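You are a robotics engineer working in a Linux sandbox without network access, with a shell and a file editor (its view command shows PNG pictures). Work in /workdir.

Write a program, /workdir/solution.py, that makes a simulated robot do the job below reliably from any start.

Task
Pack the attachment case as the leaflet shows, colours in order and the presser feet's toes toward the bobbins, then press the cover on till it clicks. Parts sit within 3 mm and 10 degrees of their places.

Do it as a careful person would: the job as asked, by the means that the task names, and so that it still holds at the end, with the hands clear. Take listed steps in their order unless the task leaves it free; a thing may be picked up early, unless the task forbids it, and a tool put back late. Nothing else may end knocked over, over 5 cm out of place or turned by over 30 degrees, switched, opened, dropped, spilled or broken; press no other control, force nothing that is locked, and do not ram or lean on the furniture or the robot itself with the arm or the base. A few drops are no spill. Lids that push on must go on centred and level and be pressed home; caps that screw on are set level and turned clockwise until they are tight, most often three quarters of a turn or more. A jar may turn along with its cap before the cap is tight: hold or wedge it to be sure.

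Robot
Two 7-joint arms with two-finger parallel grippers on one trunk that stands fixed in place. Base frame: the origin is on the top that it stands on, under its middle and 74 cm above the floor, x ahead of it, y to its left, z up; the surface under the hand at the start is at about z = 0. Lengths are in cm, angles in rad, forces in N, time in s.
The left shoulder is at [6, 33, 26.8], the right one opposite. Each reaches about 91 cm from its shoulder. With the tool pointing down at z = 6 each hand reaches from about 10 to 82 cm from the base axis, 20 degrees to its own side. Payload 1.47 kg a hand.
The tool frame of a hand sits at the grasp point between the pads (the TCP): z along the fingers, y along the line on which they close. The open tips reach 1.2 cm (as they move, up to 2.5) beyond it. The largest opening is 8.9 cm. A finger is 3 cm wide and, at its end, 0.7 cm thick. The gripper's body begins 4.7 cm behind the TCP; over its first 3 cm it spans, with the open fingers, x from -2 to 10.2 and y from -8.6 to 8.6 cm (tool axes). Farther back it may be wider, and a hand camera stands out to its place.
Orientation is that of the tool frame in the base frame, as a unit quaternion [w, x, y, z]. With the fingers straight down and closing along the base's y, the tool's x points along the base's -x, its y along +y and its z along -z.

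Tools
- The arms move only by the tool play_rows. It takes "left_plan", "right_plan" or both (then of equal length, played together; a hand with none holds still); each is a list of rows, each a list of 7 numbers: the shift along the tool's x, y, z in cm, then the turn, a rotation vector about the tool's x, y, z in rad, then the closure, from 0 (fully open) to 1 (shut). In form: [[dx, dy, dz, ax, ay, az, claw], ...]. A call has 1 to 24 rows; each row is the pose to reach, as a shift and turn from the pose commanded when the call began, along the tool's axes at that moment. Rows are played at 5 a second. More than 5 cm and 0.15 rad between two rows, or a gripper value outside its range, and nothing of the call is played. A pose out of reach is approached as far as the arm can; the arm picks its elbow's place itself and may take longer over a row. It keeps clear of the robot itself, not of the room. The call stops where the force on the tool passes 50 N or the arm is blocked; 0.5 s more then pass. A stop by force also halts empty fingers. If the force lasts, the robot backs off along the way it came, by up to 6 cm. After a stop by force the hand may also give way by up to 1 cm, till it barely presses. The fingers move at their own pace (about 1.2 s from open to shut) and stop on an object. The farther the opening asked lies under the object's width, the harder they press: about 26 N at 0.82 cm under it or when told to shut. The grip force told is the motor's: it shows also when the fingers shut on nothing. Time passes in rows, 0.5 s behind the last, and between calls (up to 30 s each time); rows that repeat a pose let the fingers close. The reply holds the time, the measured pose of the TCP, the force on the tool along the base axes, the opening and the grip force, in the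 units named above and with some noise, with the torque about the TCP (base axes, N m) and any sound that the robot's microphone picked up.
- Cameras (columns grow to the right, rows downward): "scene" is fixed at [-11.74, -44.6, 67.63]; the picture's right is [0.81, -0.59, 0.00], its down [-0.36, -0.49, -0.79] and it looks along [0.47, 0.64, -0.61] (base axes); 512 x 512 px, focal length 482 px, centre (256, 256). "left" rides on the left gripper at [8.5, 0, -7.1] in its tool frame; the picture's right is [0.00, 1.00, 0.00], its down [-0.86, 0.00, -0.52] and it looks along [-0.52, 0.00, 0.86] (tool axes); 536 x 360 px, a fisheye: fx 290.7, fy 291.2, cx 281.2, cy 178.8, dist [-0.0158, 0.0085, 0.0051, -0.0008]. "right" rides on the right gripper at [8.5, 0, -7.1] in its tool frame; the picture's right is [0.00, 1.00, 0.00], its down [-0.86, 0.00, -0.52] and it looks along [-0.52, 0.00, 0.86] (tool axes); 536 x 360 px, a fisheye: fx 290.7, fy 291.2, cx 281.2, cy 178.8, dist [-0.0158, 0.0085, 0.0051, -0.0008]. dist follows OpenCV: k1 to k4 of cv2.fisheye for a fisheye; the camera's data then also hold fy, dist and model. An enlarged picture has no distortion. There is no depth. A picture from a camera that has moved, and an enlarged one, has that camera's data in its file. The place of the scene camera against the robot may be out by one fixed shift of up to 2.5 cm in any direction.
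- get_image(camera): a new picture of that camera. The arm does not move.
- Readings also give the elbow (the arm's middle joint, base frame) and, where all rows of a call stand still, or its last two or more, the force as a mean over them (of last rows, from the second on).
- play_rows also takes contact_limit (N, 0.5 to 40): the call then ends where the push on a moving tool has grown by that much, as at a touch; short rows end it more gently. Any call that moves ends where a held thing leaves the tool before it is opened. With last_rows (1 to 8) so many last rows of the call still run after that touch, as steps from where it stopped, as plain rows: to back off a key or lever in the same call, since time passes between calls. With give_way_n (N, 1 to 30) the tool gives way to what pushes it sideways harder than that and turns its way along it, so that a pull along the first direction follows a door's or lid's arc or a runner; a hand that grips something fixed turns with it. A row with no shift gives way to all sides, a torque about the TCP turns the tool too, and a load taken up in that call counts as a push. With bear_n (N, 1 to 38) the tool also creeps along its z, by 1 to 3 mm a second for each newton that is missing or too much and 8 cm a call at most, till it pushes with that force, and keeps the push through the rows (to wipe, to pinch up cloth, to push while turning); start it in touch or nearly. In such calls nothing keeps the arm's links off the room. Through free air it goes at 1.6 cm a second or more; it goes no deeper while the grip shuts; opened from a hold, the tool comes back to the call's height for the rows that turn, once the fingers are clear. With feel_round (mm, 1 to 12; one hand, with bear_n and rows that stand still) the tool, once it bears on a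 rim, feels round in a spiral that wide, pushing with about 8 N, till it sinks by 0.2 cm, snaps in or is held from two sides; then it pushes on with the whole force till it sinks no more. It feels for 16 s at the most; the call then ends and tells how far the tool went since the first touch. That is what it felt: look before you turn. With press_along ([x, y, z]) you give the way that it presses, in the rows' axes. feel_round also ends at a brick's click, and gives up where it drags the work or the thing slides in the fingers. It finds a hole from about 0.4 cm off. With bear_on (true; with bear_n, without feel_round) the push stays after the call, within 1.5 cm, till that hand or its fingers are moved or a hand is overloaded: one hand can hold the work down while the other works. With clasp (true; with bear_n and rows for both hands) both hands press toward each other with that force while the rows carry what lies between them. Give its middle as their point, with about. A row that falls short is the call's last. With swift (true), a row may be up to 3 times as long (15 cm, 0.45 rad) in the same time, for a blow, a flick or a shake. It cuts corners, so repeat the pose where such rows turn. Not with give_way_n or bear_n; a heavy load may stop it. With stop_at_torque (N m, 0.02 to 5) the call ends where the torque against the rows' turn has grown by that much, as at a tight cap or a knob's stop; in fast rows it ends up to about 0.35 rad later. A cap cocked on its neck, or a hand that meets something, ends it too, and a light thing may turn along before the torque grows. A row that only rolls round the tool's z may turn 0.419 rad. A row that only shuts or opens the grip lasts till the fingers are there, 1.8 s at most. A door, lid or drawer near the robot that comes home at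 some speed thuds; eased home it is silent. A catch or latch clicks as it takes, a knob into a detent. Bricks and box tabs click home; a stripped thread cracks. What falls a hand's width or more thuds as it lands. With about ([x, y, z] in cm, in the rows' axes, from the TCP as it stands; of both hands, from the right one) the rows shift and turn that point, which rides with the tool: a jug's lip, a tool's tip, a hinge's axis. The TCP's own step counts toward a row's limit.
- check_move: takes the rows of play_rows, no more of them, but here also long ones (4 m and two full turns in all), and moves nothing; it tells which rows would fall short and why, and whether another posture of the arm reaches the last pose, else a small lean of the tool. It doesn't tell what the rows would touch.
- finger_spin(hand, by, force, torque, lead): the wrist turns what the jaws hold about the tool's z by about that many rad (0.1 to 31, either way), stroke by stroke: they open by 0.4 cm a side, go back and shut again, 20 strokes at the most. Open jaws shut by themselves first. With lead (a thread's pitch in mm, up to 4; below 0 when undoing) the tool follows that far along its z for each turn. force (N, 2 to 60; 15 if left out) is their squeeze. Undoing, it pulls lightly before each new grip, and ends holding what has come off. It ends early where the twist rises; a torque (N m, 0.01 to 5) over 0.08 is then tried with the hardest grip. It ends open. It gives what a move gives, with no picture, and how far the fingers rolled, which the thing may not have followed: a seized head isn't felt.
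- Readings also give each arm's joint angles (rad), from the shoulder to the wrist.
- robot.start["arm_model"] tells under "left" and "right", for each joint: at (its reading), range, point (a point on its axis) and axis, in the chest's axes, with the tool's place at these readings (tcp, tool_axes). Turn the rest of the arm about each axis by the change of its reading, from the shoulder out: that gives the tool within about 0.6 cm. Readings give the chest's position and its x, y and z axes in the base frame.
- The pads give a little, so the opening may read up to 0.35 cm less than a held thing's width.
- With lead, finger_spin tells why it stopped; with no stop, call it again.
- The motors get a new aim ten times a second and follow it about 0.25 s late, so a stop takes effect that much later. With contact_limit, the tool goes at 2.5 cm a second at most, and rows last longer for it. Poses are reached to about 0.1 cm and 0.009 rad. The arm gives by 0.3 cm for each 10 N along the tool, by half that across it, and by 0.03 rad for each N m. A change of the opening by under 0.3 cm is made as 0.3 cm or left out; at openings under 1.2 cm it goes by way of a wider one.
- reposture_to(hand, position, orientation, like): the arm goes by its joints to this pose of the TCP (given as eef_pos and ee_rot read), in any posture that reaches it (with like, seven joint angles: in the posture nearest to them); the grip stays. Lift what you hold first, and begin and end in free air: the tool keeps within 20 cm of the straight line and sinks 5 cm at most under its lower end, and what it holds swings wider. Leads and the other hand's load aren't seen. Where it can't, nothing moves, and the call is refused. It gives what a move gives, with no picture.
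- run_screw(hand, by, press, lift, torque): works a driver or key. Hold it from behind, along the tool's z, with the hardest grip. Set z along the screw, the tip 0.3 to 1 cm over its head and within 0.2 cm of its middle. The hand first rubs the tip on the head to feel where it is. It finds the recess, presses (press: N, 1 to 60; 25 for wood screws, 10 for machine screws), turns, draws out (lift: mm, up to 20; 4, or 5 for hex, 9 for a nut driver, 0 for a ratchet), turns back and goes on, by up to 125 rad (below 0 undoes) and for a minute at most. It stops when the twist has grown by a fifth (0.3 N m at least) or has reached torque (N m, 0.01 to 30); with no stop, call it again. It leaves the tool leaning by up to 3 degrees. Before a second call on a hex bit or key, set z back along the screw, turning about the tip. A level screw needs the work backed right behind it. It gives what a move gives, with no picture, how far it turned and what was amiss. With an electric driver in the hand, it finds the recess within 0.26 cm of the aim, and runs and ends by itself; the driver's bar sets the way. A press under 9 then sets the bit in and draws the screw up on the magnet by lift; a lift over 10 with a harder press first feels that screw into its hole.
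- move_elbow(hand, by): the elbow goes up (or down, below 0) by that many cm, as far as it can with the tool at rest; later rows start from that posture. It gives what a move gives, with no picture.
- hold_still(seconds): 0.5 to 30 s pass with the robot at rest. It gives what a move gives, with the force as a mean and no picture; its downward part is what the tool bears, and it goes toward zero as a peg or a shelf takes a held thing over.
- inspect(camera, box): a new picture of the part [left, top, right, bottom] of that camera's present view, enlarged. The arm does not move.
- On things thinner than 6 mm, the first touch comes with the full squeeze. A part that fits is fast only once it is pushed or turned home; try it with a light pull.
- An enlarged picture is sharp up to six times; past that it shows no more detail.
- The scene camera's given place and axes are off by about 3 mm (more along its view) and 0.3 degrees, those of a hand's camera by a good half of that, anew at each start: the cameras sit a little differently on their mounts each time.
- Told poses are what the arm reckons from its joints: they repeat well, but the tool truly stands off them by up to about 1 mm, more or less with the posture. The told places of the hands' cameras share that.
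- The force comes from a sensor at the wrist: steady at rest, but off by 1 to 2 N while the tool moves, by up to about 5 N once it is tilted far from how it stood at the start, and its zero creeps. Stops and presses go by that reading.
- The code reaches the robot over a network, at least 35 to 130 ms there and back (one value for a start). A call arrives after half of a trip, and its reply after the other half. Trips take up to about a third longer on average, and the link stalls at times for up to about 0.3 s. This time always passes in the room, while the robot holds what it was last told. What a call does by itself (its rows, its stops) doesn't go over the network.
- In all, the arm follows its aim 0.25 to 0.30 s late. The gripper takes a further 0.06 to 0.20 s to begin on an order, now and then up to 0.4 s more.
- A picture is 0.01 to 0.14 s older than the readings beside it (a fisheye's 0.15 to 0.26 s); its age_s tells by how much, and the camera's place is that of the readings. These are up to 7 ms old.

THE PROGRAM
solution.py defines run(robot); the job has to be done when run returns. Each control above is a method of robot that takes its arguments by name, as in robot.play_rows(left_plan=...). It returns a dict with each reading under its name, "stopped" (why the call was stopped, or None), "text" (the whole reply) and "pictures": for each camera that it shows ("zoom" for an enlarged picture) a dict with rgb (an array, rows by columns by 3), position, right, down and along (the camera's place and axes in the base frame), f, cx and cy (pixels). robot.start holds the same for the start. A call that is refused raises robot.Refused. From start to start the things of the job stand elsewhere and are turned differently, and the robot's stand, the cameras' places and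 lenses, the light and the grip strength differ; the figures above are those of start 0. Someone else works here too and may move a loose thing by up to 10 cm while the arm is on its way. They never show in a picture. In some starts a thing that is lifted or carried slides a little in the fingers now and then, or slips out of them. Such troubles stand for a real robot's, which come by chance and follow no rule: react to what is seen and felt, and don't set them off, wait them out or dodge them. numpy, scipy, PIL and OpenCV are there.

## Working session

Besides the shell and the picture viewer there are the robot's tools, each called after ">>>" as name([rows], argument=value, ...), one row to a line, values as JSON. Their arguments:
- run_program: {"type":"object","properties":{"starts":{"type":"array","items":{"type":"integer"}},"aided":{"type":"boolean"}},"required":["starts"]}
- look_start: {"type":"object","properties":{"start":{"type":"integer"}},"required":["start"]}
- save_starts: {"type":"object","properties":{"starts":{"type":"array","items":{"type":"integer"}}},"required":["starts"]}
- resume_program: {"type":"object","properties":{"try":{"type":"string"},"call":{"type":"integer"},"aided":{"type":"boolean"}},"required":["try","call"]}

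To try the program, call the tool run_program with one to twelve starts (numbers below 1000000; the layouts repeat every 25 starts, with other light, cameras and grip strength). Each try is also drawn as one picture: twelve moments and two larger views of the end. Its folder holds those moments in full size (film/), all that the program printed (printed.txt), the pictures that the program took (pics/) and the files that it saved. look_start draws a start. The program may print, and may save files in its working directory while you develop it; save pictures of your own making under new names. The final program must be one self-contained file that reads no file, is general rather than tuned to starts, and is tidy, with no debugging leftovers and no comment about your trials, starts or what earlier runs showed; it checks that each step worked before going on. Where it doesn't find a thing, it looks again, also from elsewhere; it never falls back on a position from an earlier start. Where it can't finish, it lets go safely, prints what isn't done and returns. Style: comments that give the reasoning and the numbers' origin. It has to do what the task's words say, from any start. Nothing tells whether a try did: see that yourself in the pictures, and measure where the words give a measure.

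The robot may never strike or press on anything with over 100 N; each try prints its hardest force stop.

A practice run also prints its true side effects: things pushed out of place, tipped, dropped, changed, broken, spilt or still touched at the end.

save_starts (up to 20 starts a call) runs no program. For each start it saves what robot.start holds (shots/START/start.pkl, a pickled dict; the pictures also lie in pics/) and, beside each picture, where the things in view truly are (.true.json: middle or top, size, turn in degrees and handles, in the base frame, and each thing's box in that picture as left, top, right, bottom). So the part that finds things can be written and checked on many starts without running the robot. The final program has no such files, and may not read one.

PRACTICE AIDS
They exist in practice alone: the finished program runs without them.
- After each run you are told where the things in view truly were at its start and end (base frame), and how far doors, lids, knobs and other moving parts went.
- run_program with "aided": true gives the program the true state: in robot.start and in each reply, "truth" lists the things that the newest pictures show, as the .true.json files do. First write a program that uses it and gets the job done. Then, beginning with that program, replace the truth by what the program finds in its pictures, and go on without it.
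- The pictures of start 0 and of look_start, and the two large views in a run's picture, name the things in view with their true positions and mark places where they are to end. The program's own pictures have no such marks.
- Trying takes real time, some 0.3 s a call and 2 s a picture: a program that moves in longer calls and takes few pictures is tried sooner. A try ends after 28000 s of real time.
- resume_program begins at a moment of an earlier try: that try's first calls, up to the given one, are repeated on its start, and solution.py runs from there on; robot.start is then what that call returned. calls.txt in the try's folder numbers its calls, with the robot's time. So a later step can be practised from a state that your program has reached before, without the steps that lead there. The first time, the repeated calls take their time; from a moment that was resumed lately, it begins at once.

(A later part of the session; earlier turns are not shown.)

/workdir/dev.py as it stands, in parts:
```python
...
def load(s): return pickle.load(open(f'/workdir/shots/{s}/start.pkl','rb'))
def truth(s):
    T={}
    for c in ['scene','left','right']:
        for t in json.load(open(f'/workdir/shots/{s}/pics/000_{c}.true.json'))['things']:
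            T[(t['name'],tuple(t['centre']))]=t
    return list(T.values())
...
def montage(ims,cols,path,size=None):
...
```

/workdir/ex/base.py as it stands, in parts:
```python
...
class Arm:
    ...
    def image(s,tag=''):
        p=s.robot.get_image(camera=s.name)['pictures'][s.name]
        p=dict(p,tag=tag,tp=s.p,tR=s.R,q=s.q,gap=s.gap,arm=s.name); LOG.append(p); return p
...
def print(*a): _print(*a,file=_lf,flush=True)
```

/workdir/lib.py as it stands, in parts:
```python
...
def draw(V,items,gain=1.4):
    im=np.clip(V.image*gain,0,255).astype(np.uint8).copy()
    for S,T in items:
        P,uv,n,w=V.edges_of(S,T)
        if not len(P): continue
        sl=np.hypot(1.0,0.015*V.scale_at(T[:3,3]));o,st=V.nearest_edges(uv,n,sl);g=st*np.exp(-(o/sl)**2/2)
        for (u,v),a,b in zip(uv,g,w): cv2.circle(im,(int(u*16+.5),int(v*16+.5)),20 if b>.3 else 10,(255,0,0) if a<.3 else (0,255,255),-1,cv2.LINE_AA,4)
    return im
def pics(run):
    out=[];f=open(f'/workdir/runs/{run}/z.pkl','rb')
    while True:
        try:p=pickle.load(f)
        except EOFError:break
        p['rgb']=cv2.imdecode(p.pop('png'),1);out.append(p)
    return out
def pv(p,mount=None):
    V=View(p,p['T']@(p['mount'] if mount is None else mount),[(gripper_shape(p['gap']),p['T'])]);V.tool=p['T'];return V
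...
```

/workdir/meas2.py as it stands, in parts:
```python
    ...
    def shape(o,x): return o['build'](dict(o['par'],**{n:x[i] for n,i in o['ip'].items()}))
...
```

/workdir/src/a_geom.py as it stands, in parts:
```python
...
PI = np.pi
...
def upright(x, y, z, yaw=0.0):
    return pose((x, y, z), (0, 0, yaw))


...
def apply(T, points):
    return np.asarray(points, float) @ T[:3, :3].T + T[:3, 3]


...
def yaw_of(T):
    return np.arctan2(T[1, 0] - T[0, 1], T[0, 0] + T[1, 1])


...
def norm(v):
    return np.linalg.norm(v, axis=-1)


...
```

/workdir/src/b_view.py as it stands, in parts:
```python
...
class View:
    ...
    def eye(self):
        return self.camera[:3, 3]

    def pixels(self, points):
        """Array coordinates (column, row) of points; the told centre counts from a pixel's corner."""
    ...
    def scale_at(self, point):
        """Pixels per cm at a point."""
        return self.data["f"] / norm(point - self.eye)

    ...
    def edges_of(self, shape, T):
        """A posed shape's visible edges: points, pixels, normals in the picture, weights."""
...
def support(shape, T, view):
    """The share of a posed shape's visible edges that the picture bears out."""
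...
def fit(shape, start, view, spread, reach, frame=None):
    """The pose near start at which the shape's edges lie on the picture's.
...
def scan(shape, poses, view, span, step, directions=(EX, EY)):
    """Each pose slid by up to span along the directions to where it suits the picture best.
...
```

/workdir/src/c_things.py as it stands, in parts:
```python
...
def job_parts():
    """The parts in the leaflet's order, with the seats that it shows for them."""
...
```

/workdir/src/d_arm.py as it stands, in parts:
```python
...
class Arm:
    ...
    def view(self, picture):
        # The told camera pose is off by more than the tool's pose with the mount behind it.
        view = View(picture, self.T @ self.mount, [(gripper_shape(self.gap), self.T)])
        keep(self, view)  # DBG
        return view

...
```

>>> run_program(starts=[21,12,14,19,24,17,8,6])

```text
start 21: the program ran to its end; ended at 37 s after 55 calls; force stops 0; side effects: none; picture: runs/013_start21/film.png
truly, at the start (base frame, cm): plastic bobbin middle [21.9, -19.1, 0.5], turned 105.0 degrees; plastic bobbin middle [44.2, -30.4, 0.5], turned 74.0 degrees; plastic bobbin middle [64.3, -44.0, 0.5], turned 113.0 degrees; plastic bobbin middle [15.5, -28.7, 0.5], turned -155.0 degrees; bobbin case middle [38.6, -64.5, 0.7], turned -13.0 degrees; bobbin case middle [20.8, -49.8, 0.7], turned 99.0 degrees; zip foot middle [47.9, -25.8, 1.2], turned -123.0 degrees; gliding foot middle [24.5, -9.3, 1.2], turned 138.0 degrees; hemming foot middle [28.6, -35.0, 1.2], turned 123.0 degrees; needle pack middle [40.4, -57.6, 0.8], turned 64.0 degrees; needle pack middle [32.9, -41.3, 0.8], turned -10.0 degrees; oil bottle middle [50.5, -31.7, 2.1], turned -31.0 degrees; seam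 guide middle [38.3, -33.5, 0.8], turned 127.0 degrees; clear cover middle [19.9, 7.2, 3.5], turned 11.0 degrees; case leaflet middle [57.3, -0.3, 13.3], turned -84.0 degrees; attachment case middle [36.0, -16.5, 1.3], turned -90.0 degrees
truly, at the end (base frame, cm): plastic bobbin middle [21.9, -19.1, 0.5], turned 105.0 degrees; plastic bobbin middle [44.2, -30.4, 0.5], turned 74.0 degrees; plastic bobbin middle [64.3, -44.0, 0.5], turned 113.0 degrees; plastic bobbin middle [15.5, -28.7, 0.5], turned -155.0 degrees; bobbin case middle [38.6, -64.5, 0.7], turned -13.0 degrees; bobbin case middle [20.8, -49.8, 0.7], turned 99.0 degrees; zip foot middle [47.9, -25.8, 1.2], turned -123.0 degrees; gliding foot middle [24.5, -9.3, 1.2], turned 138.0 degrees; hemming foot middle [28.6, -35.0, 1.2], turned 123.0 degrees; needle pack middle [40.4, -57.6, 0.8], turned 64.0 degrees; needle pack middle [32.9, -41.3, 0.8], turned -10.0 degrees; oil bottle middle [50.5, -31.7, 2.1], turned -31.0 degrees; seam guide middle [38.3, -33.5, 0.8], turned 127.0 degrees; clear cover middle [19.9, 7.2, 3.5], turned 11.0 degrees; case leaflet middle [57.3, -0.3, 13.3], turned -84.0 degrees; attachment case middle [36.0, -16.5, 1.3], turned -90.0 degrees

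start 12: the program ran to its end; ended at 19 s after 46 calls; force stops 0; side effects: none; picture: runs/013_start12/film.png
truly, at the start (base frame, cm): plastic bobbin middle [11.5, 4.4, 0.5], turned -3.0 degrees; plastic bobbin middle [38.0, 4.0, 0.5], turned 49.0 degrees; plastic bobbin middle [32.4, -16.3, 0.5], turned -135.0 degrees; plastic bobbin middle [38.6, -31.1, 0.5], turned -132.0 degrees; bobbin case middle [26.7, -33.1, 0.7], turned 82.0 degrees; bobbin case middle [37.3, 22.7, 0.7], turned -63.0 degrees; zip foot middle [29.9, -11.0, 1.2], turned 175.0 degrees; gliding foot middle [20.8, -3.1, 1.2], turned -148.0 degrees; hemming foot middle [25.4, -1.5, 1.2], turned 10.0 degrees; needle pack middle [28.1, -27.5, 0.8], turned 23.0 degrees; needle pack middle [51.0, -18.3, 0.8], turned 170.0 degrees; oil bottle middle [22.2, -8.8, 2.1], turned 78.0 degrees; seam guide middle [38.6, -11.0, 0.8], turned 96.0 degrees; clear cover middle [23.0, 38.9, 3.5], turned 108.0 degrees; case leaflet middle [52.6, 16.8, 13.3], turned -92.0 degrees; winder leaflet middle [32.9, -70.0, 13.3], turned -90.0 degrees
truly, at the end (base frame, cm): plastic bobbin middle [11.5, 4.4, 0.5], turned -3.0 degrees; plastic bobbin middle [38.0, 4.0, 0.5], turned 49.0 degrees; plastic bobbin middle [32.4, -16.3, 0.5], turned -135.0 degrees; plastic bobbin middle [38.6, -31.1, 0.5], turned -132.0 degrees; bobbin case middle [26.7, -33.1, 0.7], turned 82.0 degrees; bobbin case middle [37.3, 22.7, 0.7], turned -63.0 degrees; zip foot middle [29.9, -11.0, 1.2], turned 175.0 degrees; gliding foot middle [20.8, -3.1, 1.2], turned -148.0 degrees; hemming foot middle [25.4, -1.5, 1.2], turned 10.0 degrees; needle pack middle [28.1, -27.5, 0.8], turned 23.0 degrees; needle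 pack middle [51.0, -18.3, 0.8], turned 170.0 degrees; oil bottle middle [22.2, -8.8, 2.1], turned 78.0 degrees; seam guide middle [38.6, -11.0, 0.8], turned 96.0 degrees; clear cover middle [23.0, 38.9, 3.5], turned 108.0 degrees; case leaflet middle [52.6, 16.8, 13.3], turned -92.0 degrees; attachment case middle [26.0, 13.5, 1.3], turned -90.0 degrees

start 14: the program ran to its end; ended at 35 s after 65 calls; force stops 0; side effects: none; picture: runs/013_start14/film.png
truly, at the start (base frame, cm): plastic bobbin middle [26.2, -3.0, 0.5], turned -59.0 degrees; plastic bobbin middle [37.0, -18.6, 0.5], turned 60.0 degrees; plastic bobbin middle [20.5, -4.9, 0.5], turned 140.0 degrees; plastic bobbin middle [30.5, -12.4, 0.5], turned 10.0 degrees; bobbin case middle [41.3, -9.5, 0.7], turned -73.0 degrees; bobbin case middle [56.5, -7.5, 0.7], turned 53.0 degrees; zip foot middle [5.3, 23.2, 1.2], turned 69.0 degrees; gliding foot middle [42.6, -0.6, 1.2], turned -142.0 degrees; hemming foot middle [49.0, -12.5, 1.2], turned 20.0 degrees; needle pack middle [52.6, 0.6, 0.8], turned 78.0 degrees; needle pack middle [35.6, -0.6, 0.8], turned -40.0 degrees; oil bottle middle [22.5, 1.8, 2.1], turned 34.0 degrees; seam guide middle [24.2, -13.6, 0.8], turned -3.0 degrees; clear cover middle [20.5, 50.8, 3.5], turned -50.0 degrees; case leaflet middle [51.5, 32.5, 13.3], turned -86.0 degrees; attachment case middle [26.0, 23.5, 1.3], turned -90.0 degrees
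truly, at the end (base frame, cm): plastic bobbin middle [26.2, -3.0, 0.5], turned -59.0 degrees; plastic bobbin middle [37.0, -18.6, 0.5], turned 60.0 degrees; plastic bobbin middle [20.5, -4.9, 0.5], turned 140.0 degrees; plastic bobbin middle [30.5, -12.4, 0.5], turned 10.0 degrees; bobbin case middle [41.3, -9.5, 0.7], turned -73.0 degrees; bobbin case middle [56.5, -7.5, 0.7], turned 53.0 degrees; zip foot middle [5.3, 23.2, 1.2], turned 69.0 degrees; gliding foot middle [42.6, -0.6, 1.2], turned -142.0 degrees; hemming foot middle [49.0, -12.5, 1.2], turned 20.0 degrees; needle pack middle [52.6, 0.6, 0.8], turned 78.0 degrees; needle pack middle [35.6, -0.6, 0.8], turned -40.0 degrees; oil bottle middle [22.5, 1.8, 2.1], turned 34.0 degrees; seam guide middle [24.2, -13.6, 0.8], turned -3.0 degrees; clear cover middle [20.5, 50.8, 3.5], turned -50.0 degrees; case leaflet middle [51.5, 32.5, 13.3], turned -86.0 degrees; attachment case middle [26.0, 23.5, 1.3], turned -90.0 degrees

start 19: the program ran to its end; ended at 35 s after 77 calls; force stops 0; side effects: none; picture: runs/013_start19/film.png
truly, at the start (base frame, cm): plastic bobbin middle [41.0, -5.5, 0.5], turned 170.0 degrees; plastic bobbin middle [56.4, -9.7, 0.5], turned -25.0 degrees; plastic bobbin middle [20.1, -19.0, 0.5], turned 67.0 degrees; plastic bobbin middle [19.8, 15.1, 0.5], turned -111.0 degrees; bobbin case middle [46.8, -2.5, 0.7], turned -96.0 degrees; bobbin case middle [12.8, 12.6, 0.7], turned 52.0 degrees; zip foot middle [48.0, -18.1, 1.2], turned 171.0 degrees; gliding foot middle [30.0, -8.3, 1.2], turned 95.0 degrees; hemming foot middle [41.9, 1.0, 1.2], turned 89.0 degrees; needle pack middle [32.6, 0.6, 0.8], turned 21.0 degrees; needle pack middle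 [8.4, 4.6, 0.8], turned -112.0 degrees; oil bottle middle [20.4, 8.6, 2.1], turned 13.0 degrees; seam guide middle [27.7, 35.9, 0.8], turned 152.0 degrees; clear cover middle [28.1, 53.2, 3.5], turned -62.0 degrees; case leaflet middle [56.6, 25.3, 13.3], turned -90.0 degrees; attachment case middle [31.0, 18.5, 1.3], turned -90.0 degrees
truly, at the end (base frame, cm): plastic bobbin middle [41.0, -5.5, 0.5], turned 170.0 degrees; plastic bobbin middle [56.4, -9.7, 0.5], turned -25.0 degrees; plastic bobbin middle [20.1, -19.0, 0.5], turned 67.0 degrees; plastic bobbin middle [19.8, 15.1, 0.5], turned -111.0 degrees; bobbin case middle [46.8, -2.5, 0.7], turned -96.0 degrees; bobbin case middle [12.8, 12.6, 0.7], turned 52.0 degrees; zip foot middle [48.0, -18.1, 1.2], turned 171.0 degrees; gliding foot middle [30.0, -8.3, 1.2], turned 95.0 degrees; hemming foot middle [41.9, 1.0, 1.2], turned 89.0 degrees; needle pack middle [32.6, 0.6, 0.8], turned 21.0 degrees; oil bottle middle [20.4, 8.6, 2.1], turned 13.0 degrees; seam guide middle [27.7, 35.9, 0.8], turned 152.0 degrees; clear cover middle [28.1, 53.2, 3.5], turned -62.0 degrees; case leaflet middle [56.6, 25.3, 13.3], turned -90.0 degrees; attachment case middle [31.0, 18.5, 1.3], turned -90.0 degrees

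start 24: the program ran to its end; ended at 34 s after 58 calls; force stops 0; side effects: none; picture: runs/013_start24/film.png
truly, at the start (base frame, cm): plastic bobbin middle [40.0, -15.1, 0.5], turned -138.0 degrees; plastic bobbin middle [15.0, -4.5, 0.5], turned -113.0 degrees; plastic bobbin middle [37.5, 5.7, 0.5], turned -63.0 degrees; plastic bobbin middle [17.2, -29.2, 0.5], turned 63.0 degrees; bobbin case middle [36.3, -9.4, 0.7], turned -103.0 degrees; bobbin case middle [26.8, -23.6, 0.7], turned 0.0 degrees; zip foot middle [32.1, -33.8, 1.2], turned 172.0 degrees; gliding foot middle [38.1, -21.4, 1.2], turned -64.0 degrees; hemming foot middle [29.4, -6.5, 1.2], turned -35.0 degrees; needle pack middle [23.3, -12.5, 0.8], turned -120.0 degrees; needle pack middle [7.9, -2.4, 0.8], turned -65.0 degrees; oil bottle middle [25.3, -37.8, 2.1], turned 132.0 degrees; seam guide middle [10.7, 6.4, 0.8], turned 140.0 degrees; clear cover middle [29.1, 37.3, 3.5], turned 115.0 degrees; case leaflet middle [52.4, 11.9, 13.3], turned -91.0 degrees; attachment case middle [26.0, 8.5, 1.3], turned -90.0 degrees
truly, at the end (base frame, cm): plastic bobbin middle [40.0, -15.1, 0.5], turned -138.0 degrees; plastic bobbin middle [15.0, -4.5, 0.5], turned -113.0 degrees; plastic bobbin middle [37.5, 5.7, 0.5], turned -63.0 degrees; plastic bobbin middle [17.2, -29.2, 0.5], turned 63.0 degrees; bobbin case middle [36.3, -9.4, 0.7], turned -103.0 degrees; bobbin case middle [26.8, -23.6, 0.7], turned 0.0 degrees; zip foot middle [32.1, -33.8, 1.2], turned 172.0 degrees; gliding foot middle [38.1, -21.4, 1.2], turned -64.0 degrees; hemming foot middle [29.4, -6.5, 1.2], turned -35.0 degrees; needle pack middle [23.3, -12.5, 0.8], turned -120.0 degrees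; needle pack middle [7.9, -2.4, 0.8], turned -65.0 degrees; oil bottle middle [25.3, -37.8, 2.1], turned 132.0 degrees; seam guide middle [10.7, 6.4, 0.8], turned 140.0 degrees; clear cover middle [29.1, 37.3, 3.5], turned 115.0 degrees; case leaflet middle [52.4, 11.9, 13.3], turned -91.0 degrees; attachment case middle [26.0, 8.5, 1.3], turned -90.0 degrees

start 17: the program ran to its end; ended at 33 s after 67 calls; force stops 0; side effects: none; picture: runs/013_start17/film.png
truly, at the start (base frame, cm): plastic bobbin middle [61.8, 4.6, 0.5], turned 64.0 degrees; plastic bobbin middle [43.1, 4.4, 0.5], turned 94.0 degrees; plastic bobbin middle [34.0, 7.6, 0.5], turned 152.0 degrees; plastic bobbin middle [38.4, 6.0, 0.5], turned -26.0 degrees; bobbin case middle [36.1, -15.9, 0.7], turned -17.0 degrees; bobbin case middle [21.4, -16.6, 0.7], turned -138.0 degrees; zip foot middle [39.4, 0.2, 1.2], turned -107.0 degrees; gliding foot middle [45.4, 9.9, 1.2], turned -72.0 degrees; hemming foot middle [55.8, 2.2, 1.2], turned 98.0 degrees; needle pack middle [45.2, -15.9, 0.8], turned 121.0 degrees; needle pack middle [22.7, -5.3, 0.8], turned -29.0 degrees; oil bottle middle [50.8, -11.2, 2.1], turned 42.0 degrees; seam guide middle [21.8, 12.2, 0.8], turned -140.0 degrees; clear cover middle [25.5, 51.2, 3.5], turned -131.0 degrees; case leaflet middle [62.0, 34.1, 13.3], turned -89.0 degrees; attachment case middle [36.0, 23.5, 1.3], turned -90.0 degrees
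truly, at the end (base frame, cm): plastic bobbin middle [61.8, 4.6, 0.5], turned 64.0 degrees; plastic bobbin middle [43.1, 4.4, 0.5], turned 94.0 degrees; plastic bobbin middle [34.0, 7.6, 0.5], turned 152.0 degrees; plastic bobbin middle [38.4, 6.0, 0.5], turned -26.0 degrees; bobbin case middle [36.1, -15.9, 0.7], turned -17.0 degrees; bobbin case middle [21.4, -16.6, 0.7], turned -138.0 degrees; zip foot middle [39.4, 0.2, 1.2], turned -107.0 degrees; gliding foot middle [45.4, 9.9, 1.2], turned -72.0 degrees; needle pack middle [45.2, -15.9, 0.8], turned 121.0 degrees; needle pack middle [22.7, -5.3, 0.8], turned -29.0 degrees; oil bottle middle [50.8, -11.2, 2.1], turned 42.0 degrees; seam guide middle [21.8, 12.2, 0.8], turned -140.0 degrees; clear cover middle [25.5, 51.2, 3.5], turned -131.0 degrees; attachment case middle [36.0, 23.5, 1.3], turned -90.0 degrees; case leaflet middle [62.0, 34.1, 13.3], turned -89.0 degrees

start 8: the program ran to its end; ended at 36 s after 69 calls; force stops 0; side effects: none; picture: runs/013_start8/film.png
truly, at the start (base frame, cm): plastic bobbin middle [43.7, -12.5, 0.5], turned -18.0 degrees; plastic bobbin middle [28.9, 3.1, 0.5], turned -113.0 degrees; plastic bobbin middle [42.9, 12.2, 0.5], turned -128.0 degrees; plastic bobbin middle [51.7, -6.0, 0.5], turned -72.0 degrees; bobbin case middle [44.1, 1.2, 0.7], turned -83.0 degrees; bobbin case middle [45.9, -7.1, 0.7], turned 112.0 degrees; zip foot middle [54.4, -19.4, 1.2], turned 178.0 degrees; gliding foot middle [37.3, 33.3, 1.2], turned 171.0 degrees; hemming foot middle [57.0, -12.6, 1.2], turned -172.0 degrees; needle pack middle [29.5, -4.5, 0.8], turned 178.0 degrees; needle pack middle [20.2, -7.0, 0.8], turned 131.0 degrees; oil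 bottle middle [40.4, -4.4, 2.1], turned -87.0 degrees; seam guide middle [43.0, -17.2, 0.8], turned 120.0 degrees; clear cover middle [32.2, 49.7, 3.5], turned 138.0 degrees; case leaflet middle [56.9, 22.5, 13.3], turned -90.0 degrees; attachment case middle [31.0, 18.5, 1.3], turned -90.0 degrees
truly, at the end (base frame, cm): plastic bobbin middle [43.7, -12.5, 0.5], turned -18.0 degrees; plastic bobbin middle [28.9, 3.1, 0.5], turned -113.0 degrees; plastic bobbin middle [42.9, 12.2, 0.5], turned -128.0 degrees; plastic bobbin middle [51.7, -6.0, 0.5], turned -72.0 degrees; bobbin case middle [44.1, 1.2, 0.7], turned -83.0 degrees; bobbin case middle [45.9, -7.1, 0.7], turned 112.0 degrees; zip foot middle [54.4, -19.4, 1.2], turned 178.0 degrees; gliding foot middle [37.3, 33.3, 1.2], turned 171.0 degrees; hemming foot middle [57.0, -12.6, 1.2], turned -172.0 degrees; needle pack middle [29.5, -4.5, 0.8], turned 178.0 degrees; needle pack middle [20.2, -7.0, 0.8], turned 131.0 degrees; oil bottle middle [40.4, -4.4, 2.1], turned -87.0 degrees; seam guide middle [43.0, -17.2, 0.8], turned 120.0 degrees; clear cover middle [32.2, 49.7, 3.5], turned 138.0 degrees; case leaflet middle [56.9, 22.5, 13.3], turned -90.0 degrees; attachment case middle [31.0, 18.5, 1.3], turned -90.0 degrees

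start 6: the program ran to its end; ended at 19 s after 44 calls; force stops 0; side effects: none; picture: runs/013_start6/film.png
truly, at the start (base frame, cm): plastic bobbin middle [20.5, -29.7, 0.5], turned -63.0 degrees; plastic bobbin middle [43.0, -11.9, 0.5], turned -100.0 degrees; plastic bobbin middle [40.8, -19.8, 0.5], turned 74.0 degrees; plastic bobbin middle [47.4, -14.5, 0.5], turned -74.0 degrees; bobbin case middle [37.6, -9.7, 0.7], turned -4.0 degrees; bobbin case middle [24.0, -21.1, 0.7], turned 65.0 degrees; zip foot middle [9.8, -4.4, 1.2], turned -120.0 degrees; gliding foot middle [14.4, -14.1, 1.2], turned -160.0 degrees; hemming foot middle [35.8, -23.2, 1.2], turned -85.0 degrees; needle pack middle [30.9, -17.4, 0.8], turned 173.0 degrees; needle pack middle [38.1, 9.8, 0.8], turned 113.0 degrees; oil bottle middle [8.1, -17.4, 2.1], turned 43.0 degrees; seam guide middle [32.1, -7.3, 0.8], turned -75.0 degrees; clear cover middle [27.3, 43.9, 3.5], turned -179.0 degrees; case leaflet middle [51.9, 12.5, 13.3], turned -90.0 degrees; winder leaflet middle [32.9, -75.0, 13.3], turned -90.0 degrees
truly, at the end (base frame, cm): plastic bobbin middle [20.5, -29.7, 0.5], turned -63.0 degrees; plastic bobbin middle [43.0, -11.9, 0.5], turned -100.0 degrees; plastic bobbin middle [40.8, -19.8, 0.5], turned 74.0 degrees; plastic bobbin middle [47.4, -14.5, 0.5], turned -74.0 degrees; bobbin case middle [37.6, -9.7, 0.7], turned -4.0 degrees; bobbin case middle [24.0, -21.1, 0.7], turned 65.0 degrees; zip foot middle [9.8, -4.4, 1.2], turned -120.0 degrees; gliding foot middle [14.4, -14.1, 1.2], turned -160.0 degrees; hemming foot middle [35.8, -23.2, 1.2], turned -85.0 degrees; needle pack middle [30.9, -17.4, 0.8], turned 173.0 degrees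; needle pack middle [38.1, 9.8, 0.8], turned 113.0 degrees; oil bottle middle [8.1, -17.4, 2.1], turned 43.0 degrees; seam guide middle [32.1, -7.3, 0.8], turned -75.0 degrees; clear cover middle [27.3, 43.9, 3.5], turned -179.0 degrees; case leaflet middle [51.9, 12.5, 13.3], turned -90.0 degrees; attachment case middle [26.0, 8.5, 1.3], turned -90.0 degrees
```

```bash
cd /workdir; ls runs | tail -8; for s in 21 6; do cut -c1-150 runs/013_start$s/log.txt; done
```

```text
013_start12
013_start14
013_start17
013_start19
013_start21
013_start24
013_start6
013_start8
   0.0 [   -inf -58.479] [47.  41.5]
   0.0 bounds [-inf -75.] [71.5 45. ]
   0.0 bounds [ -inf -107.] [71.5 45. ]
   4.2 right [ 34. -23.  36.] 3.141592653589793 26.0
  10.7 pred [-0.012  0.     0.009 -0.002  0.007  0.003 -0.003]
  10.7 bounds [ -inf -107.] [71.5 45. ]
  10.7 case 0.76563233 [ 36.  -16.5] -1.5707963267948968
  10.7 cover 1.1360062 [20.  7.] 0.1308996938995747
  10.7 left [42.  6. 36.] -1.5707963267948968 38.0
  22.6 pred [ 0.067  0.003 -0.068 -0.005  0.     0.004 -0.002]
  22.6 bounds [ -inf -107.] [71.5 45. ]
  22.6 case 0.77878654 [ 36. -16.] -1.5707963267948968
  22.6 cover 0.7090771 [20.   7.5] 0.0
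  22.6 right [ 34. -23.  36.] 1.5707963267948966 14.0
  27.6 pred [ 0.005  0.004 -0.002 -0.001 -0.006  0.002  0.   ]
  27.6 bounds [ -inf -107.] [72. 45.]
  27.6 case 0.69630015 [ 36.  -16.5] -1.5707963267948968
  27.6 cover 1.1126871 [20.5  6.5] 0.1308996938995747
  27.6 right [ 34. -23.  36.] -1.5707963267948968 26.0
  35.4 pred [ 0.003 -0.004  0.002  0.004 -0.008 -0.006  0.002]
  35.4 bounds [ -inf -107.] [72. 45.]
  35.4 case 0.76107687 [ 36.  -16.5] -1.5707963267948968
  35.4 cover 0.43639594 [ 39. -25.] 0.0
   0.0 [   -inf -57.272] [54.724 41.52 ]
   0.0 bounds [-inf -59.] [61.5  41.52]
   0.0 bounds [ -inf -74.5] [61.5  41.52]
   4.6 right [ 34. -23.  36.] 1.5707963267948966 14.0
   8.0 pred [-0.023 -0.013  0.012  0.001  0.011  0.002 -0.008]
   8.0 bounds [ -inf -74.5] [61.5  41.52]
   8.0 case 0.6626728 [26.  8.] -1.5707963267948968
   8.0 cover 0.81919473 [30. -5.] 0.0
   8.0 right [ 34. -23.  36.] 3.141592653589793 14.0
  13.1 pred [-0.001 -0.     0.002  0.001  0.004  0.    -0.007]
  13.1 bounds [-inf -79.] [61.5  41.52]
  13.1 case 0.68046445 [26.   8.5] -1.5707963267948968
  13.1 cover 0.7620643 [31. -4.] 0.0
  13.1 right [ 34. -23.  36.] -1.5707963267948968 14.0
  18.3 pred [ 0.013 -0.003 -0.012  0.    -0.007  0.001  0.001]
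  18.3 bounds [-inf -79.] [61.5  41.52]
  18.3 case 0.32552698 [-2.  4.] -0.436332312998583
  18.3 cover 0.567075 [30. -3.] 0.0
```

```bash
cd /workdir && cat >> src/f_find.py <<'E'


def silhouette(shape, T, view, grow=0.0):
    """The pixels that a posed shape covers, grown by so many cm."""
    mask = np.zeros(view.image.shape[:2], np.uint8)
    for corners in shape.corners():
        cv2.fillConvexPoly(mask, cv2.convexHull(np.rint(view.pixels(apply(T, corners))).astype(np.int32)), 1)
    if grow:
        return cv2.distanceTransform(1 - mask, cv2.DIST_L2, 3) <= grow * view.scale_at(T[:3, 3])
    return mask > 0
E
cat > t_cls.py <<'E'
from lib import *
import glob,time,sys
P=job_parts();K={}
for p in P:K.setdefault({'bobbin':'plastic bobbin','pack':'needle pack'}.get(p.name.split()[-1],p.name),p)
out=[]
for r in sorted(glob.glob('runs/013_*')):
    s=int(r.split('start')[1]);TR=[t for t in truth(s) if max(t['size'])<6];assert len(TR)==13,(s,len(TR))
    for p in pics(r[5:]):
        if p['tag'][0]!='speck':continue
        V=pv(p);c=p['tag'][1];t=min(TR,key=lambda t:norm(np.array(t['centre'][:2])-c[:2]));d=norm(np.array(t['centre'][:2])-c[:2])
        res={};t0=time.time()
        for k,part in K.items():
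            yaws=np.arange(0,part.alike-.01,PI/12) if part.alike else [0]
            f=scan(part.shape,[upright(*c[:2],0,a) for a in yaws],V,1.8,.12);best=(0,np.eye(4),0)
            for sc,T in f[:3]:
                T=fit(part.shape,T,V,[.2,.2,.02,.002,.002,.2 if part.alike else .002],.12);su=support(part.shape,T,V)
                if su>best[0]:best=(su,T,sc)
            res[k]=best
        out.append(dict(s=s,n=p['n'],name=t['name'] if d<3 else None,t=t,d=d,res=res,dt=time.time()-t0,scale=V.scale_at(c)))
pickle.dump(out,open('v/cls.pkl','wb'))
E
time python t_cls.py; cat > tmp.py <<'E'
from lib import *
o=pickle.load(open('v/cls.pkl','rb'))
print(len(o),np.mean([x['dt'] for x in o]),np.percentile([x['scale'] for x in o],[0,50,100]))
for n in list(o[0]['res'])+[None]:
    X=[x for x in o if x['name']==n]
    print(n,len(X),'dmax %.1f'%max(x['d'] for x in X))
    if n:
        print('  own',' '.join('%d'%(100*x['res'][n][0]) for x in X))
        print('  err',' '.join('%.1f/%d'%(norm(x['res'][n][1][:2,3]-x['t']['centre'][:2]),(np.degrees(yaw_of(x['res'][n][1]))-x['t']['yaw']+90)%360-90 if 'foot' in n else 0) for x in X))
    print('  oth',' '.join('%d%s'%max((100*v[0],k[0]) for k,v in x['res'].items() if k!=n) for x in X))
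E
python tmp.py
```

```text
301 0.97937050451868 [16.905 38.156 44.91 ]
plastic bobbin 60 dmax 0.8
  own 92 89 85 92 91 89 92 87 90 90 93 94 94 91 94 92 92 94 94 93 89 84 81 81 90 85 86 80 91 91 94 90 88 91 92 92 92 89 90 94 90 91 94 88 91 86 91 76 92 90 84 74 75 72 70 60 63 67 85 78
  err 0.2/0 0.2/0 0.2/0 0.2/0 0.2/0 0.2/0 0.1/0 0.1/0 0.0/0 0.0/0 0.1/0 0.1/0 0.1/0 0.1/0 0.2/0 0.2/0 0.2/0 0.3/0 0.3/0 0.3/0 0.1/0 0.1/0 0.2/0 0.2/0 0.4/0 0.3/0 0.2/0 0.3/0 0.3/0 0.2/0 0.2/0 0.2/0 0.3/0 0.2/0 0.2/0 0.2/0 0.2/0 0.2/0 0.2/0 0.1/0 0.2/0 0.1/0 0.2/0 0.3/0 0.1/0 0.0/0 0.2/0 0.1/0 0.1/0 0.1/0 0.1/0 0.1/0 0.2/0 0.1/0 0.7/0 0.5/0 0.9/0 0.4/0 0.5/0 0.7/0
  oth 27b 26b 32b 29b 29b 30b 32b 33b 35b 34b 33b 35b 35b 38b 34b 31b 29b 30b 28b 32n 25b 31b 33b 31b 24b 34b 36b 33b 23b 32b 35b 30b 28n 26b 32b 32b 27b 27b 32b 33b 27b 30b 30b 23b 33b 33b 31b 29b 34b 34b 28b 30b 31b 31b 29b 32b 26b 31b 28b 25b
zip foot 15 dmax 1.0
  own 60 61 47 48 70 69 52 44 63 79 50 46 77 73 69
  err 0.2/0 0.1/0 0.3/5 0.4/6 0.2/0 0.3/0 0.1/-2 0.3/-3 0.2/0 0.3/0 0.1/-3 0.2/-3 0.3/0 0.3/0 0.3/0
  oth 36g 35g 45h 38g 42g 42s 45g 33g 43g 40g 36g 32g 46g 44s 31n
gliding foot 16 dmax 0.9
  own 82 77 80 82 80 75 69 65 76 86 82 82 82 84 61 84
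  err 0.2/0 0.2/0 0.1/0 0.2/0 0.2/0 0.4/0 0.2/0 0.3/-1 0.2/0 0.2/0 0.2/0 0.1/0 0.2/0 0.1/0 1.6/0 0.1/0
  oth 47h 44z 35z 39h 53z 60z 37z 43z 42s 54h 30n 46s 48h 57h 41z 52s
hemming foot 16 dmax 1.9
  own 68 68 74 75 68 71 72 73 77 72 74 74 72 73 66 67
  err 0.2/0 0.2/0 0.1/0 0.1/0 0.5/-1 0.2/0 0.4/0 0.3/0 0.2/0 0.3/-1 0.1/0 0.2/0 0.2/0 0.1/0 0.2/0 0.8/0
  oth 32n 37p 40g 40g 37g 45g 41g 37s 44p 51n 35s 36s 38g 50g 38g 36g
bobbin case 30 dmax 1.0
  own 78 73 74 65 74 65 80 83 73 80 84 73 70 77 73 83 85 83 67 64 73 78 76 71 84 79 62 59 59 68
  err 0.1/0 0.2/0 0.2/0 0.2/0 0.0/0 0.2/0 0.1/0 0.4/0 0.4/0 0.3/0 0.3/0 0.2/0 0.3/0 0.3/0 0.1/0 0.1/0 0.1/0 0.3/0 0.2/0 0.2/0 0.2/0 0.2/0 0.2/0 0.1/0 0.1/0 0.1/0 0.1/0 0.5/0 0.6/0 0.6/0
  oth 26g 28s 24p 23p 36p 29p 31p 38p 48p 42p 34p 25h 25p 29p 28p 26s 28p 35p 37p 23z 35h 28h 32p 37p 39p 34p 32s 25p 32p 32s
needle pack 33 dmax 2.7
  own 91 76 66 63 60 57 84 82 90 80 79 68 85 75 83 73 33 45 76 85 64 85 76 77 63 68 49 32 92 64 79 71 57
  err 0.1/0 0.2/0 0.1/0 0.1/0 0.3/0 0.4/0 0.1/0 0.1/0 0.1/0 0.4/0 0.5/0 0.4/0 0.3/0 0.4/0 0.3/0 0.2/0 0.3/0 0.9/0 0.3/0 0.1/0 0.2/0 0.3/0 0.2/0 0.2/0 0.2/0 0.2/0 0.5/0 0.1/0 0.1/0 0.3/0 0.1/0 0.6/0 0.5/0
  oth 43h 49s 49h 41h 43s 28h 33z 49h 37z 34z 42s 47h 47z 50h 40s 37s 47s 44s 59s 34h 42s 39s 40s 55s 28s 35h 46s 50h 43h 42h 42h 40h 42h
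oil bottle 16 dmax 0.9
  own 89 88 82 80 89 91 79 79 90 73 86 82 85 81 75 67
  err 0.2/0 0.1/0 0.1/0 0.1/0 0.4/0 0.3/0 0.3/0 0.2/0 0.2/0 0.3/0 0.2/0 0.1/0 0.2/0 0.1/0 0.1/0 0.5/0
  oth 32h 34h 29s 30b 34h 27h 26s 31s 27h 34s 25p 29h 26h 29b 27b 32h
seam guide 15 dmax 0.5
  own 79 63 53 74 81 81 82 75 51 89 82 84 80 44 35
  err 0.2/0 0.2/0 0.0/0 0.1/0 0.3/0 0.3/0 0.5/0 0.2/0 0.2/0 0.2/0 0.1/0 0.1/0 0.0/0 0.1/0 0.3/0
  oth 32b 34z 33g 43z 37b 34z 31z 34h 30g 33o 31p 38g 39g 39z 37n
None 100 dmax 57.4
  oth 9s 33n 34s 27s 31n 21n 21n 14n 31s 34n 33h 32n 35n 23n 50n 32n 36n 37n 31s 34s 31s 40s 43n 30s 34g 36n 32z 18n 33z 32n 18n 28n 25z 2n 38n 37s 26s 43n 39n 34n 31g 28s 29s 37s 28s 30n 27s 49n 26n 24z 28z 27z 25g 31g 29n 37z 30n 36s 21n 30s 35n 28n 31n 34s 21n 31n 24s 31s 32n 16s 23n 35n 15n 24z 26s 51o 18z 22z 25n 13s 38n 17n 29s 29n 31s 26g 41h 28s 30g 18z 29n 34n 22n 35n 29n 25z 29n 31n 38n 25z
real	4m57.348s
user	9m48.199s
sys	0m1.206s
```

```bash
cd /workdir && cat > tmp.py <<'E'
from lib import *
o=pickle.load(open('v/cls.pkl','rb'))
P=job_parts();K={}
for p in P:K.setdefault({'bobbin':'plastic bobbin','pack':'needle pack'}.get(p.name.split()[-1],p.name),p)
ims=[];C={}
for x in o:
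    if (x['name'] and x['res'][x['name']][0]<.58) or (not x['name'] and max(v[0] for v in x['res'].values())>.48):
        if x['s'] not in C:C[x['s']]=pics(f"013_start{x['s']}")
        V=pv(C[x['s']][x['n']]);k=x['name'] or max(x['res'],key=lambda k:x['res'][k][0])
        im=draw(V,[(K[k].shape,x['res'][k][1])]);cv2.putText(im,f"{x['s']} {x['name']} {x['res'][k][0]:.2f}",(5,30),0,1,(255,255,0),2);ims.append(im)
montage(ims,6,'v/a.png',(300,300))
E
python tmp.py
```

```text
(no output)
```

View /workdir/v/a.png

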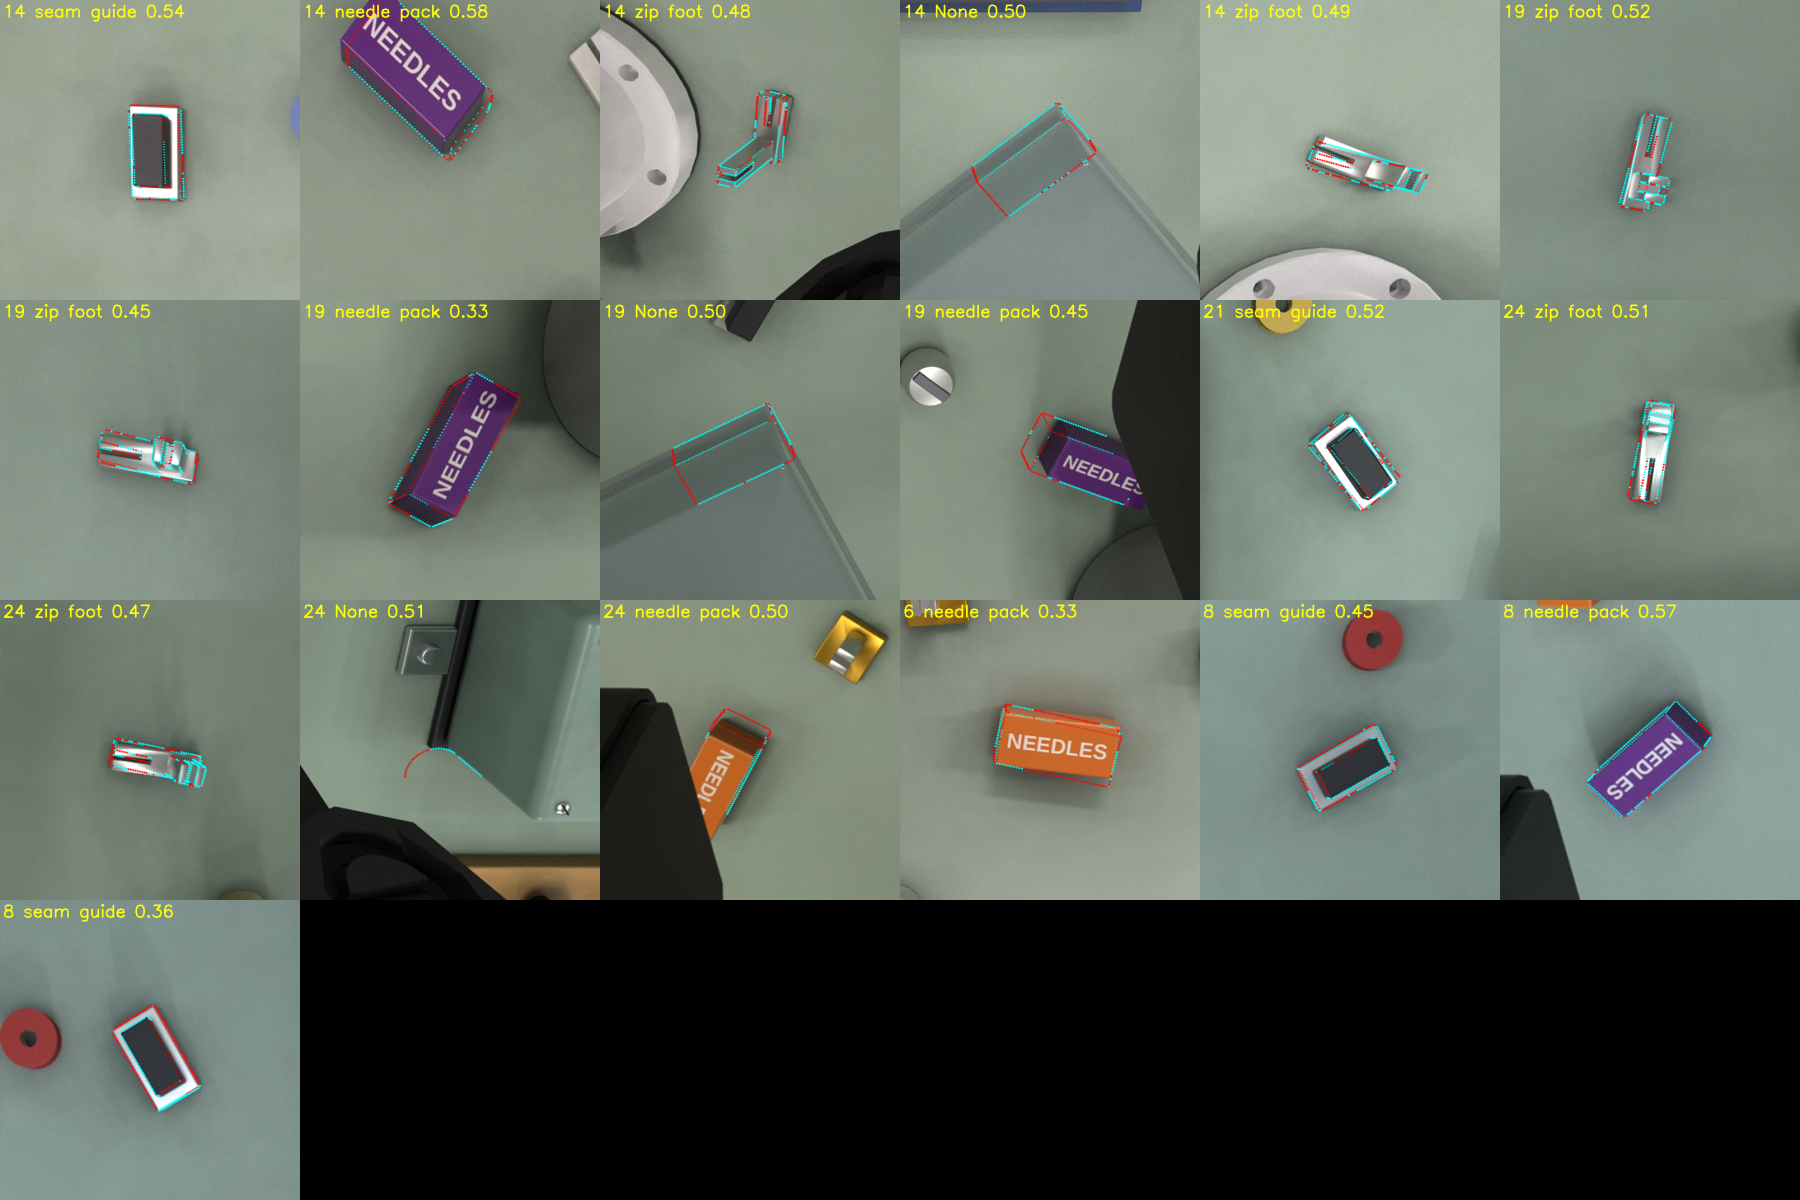

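```bash
cd /workdir && cat > tmp.py <<'E'
from lib import *
print({(t['name'],tuple(t['size'])) for s in range(25) for t in truth(s)})
o=pickle.load(open('v/cls.pkl','rb'))
P=job_parts();K={}
for p in P:K.setdefault({'bobbin':'plastic bobbin','pack':'needle pack'}.get(p.name.split()[-1],p.name),p)
ims=[];C={}
for x in o:
    if x['name'] in('zip foot','seam guide') and x['s'] in(8,24,19):
        if x['s'] not in C:C[x['s']]=pics(f"013_start{x['s']}")
        V=pv(C[x['s']][x['n']]);k=x['name'];T=x['res'][k][1]
        im=np.clip(V.image*1.3,0,255).astype(np.uint8);c=V.pixels(apply(T,(0,0,.6))).astype(int)
        f=2.5;im=cv2.resize(cv2.getRectSubPix(im,(200,200),(float(c[0]),float(c[1]))),None,fx=f,fy=f,interpolation=cv2.INTER_CUBIC)
        _,uv,_,w=V.edges_of(K[k].shape,T)
        for u in ((uv-c+99.5)+.5)*f-.5:cv2.circle(im,(int(u[0]*16),int(u[1]*16)),16,(255,0,0),-1,cv2.LINE_AA,4)
        cv2.putText(im,f"{x['s']} {x['name']} {x['res'][k][0]:.2f}",(5,30),0,1,(255,255,0),2);ims.append(im)
montage(ims,4,'v/a.png')
E
python tmp.py
```

```text
{('needle pack', (4.8, 2.2, 1.5)), ('bobbin case', (2.3, 2.3, 1.4)), ('attachment case', (21.0, 14.6, 2.5)), ('zip foot', (1.1, 3.6, 2.4)), ('oil bottle', (2.6, 2.6, 4.2)), ('gliding foot', (1.6, 3.0, 2.4)), ('plastic bobbin', (2.1, 2.1, 0.9)), ('winder leaflet', (42.0, 19.3, 26.5)), ('seam guide', (1.9, 3.4, 1.6)), ('case leaflet', (42.0, 19.3, 26.5)), ('clear cover', (20.4, 14.0, 6.9)), ('hemming foot', (2.2, 2.5, 2.4))}
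```

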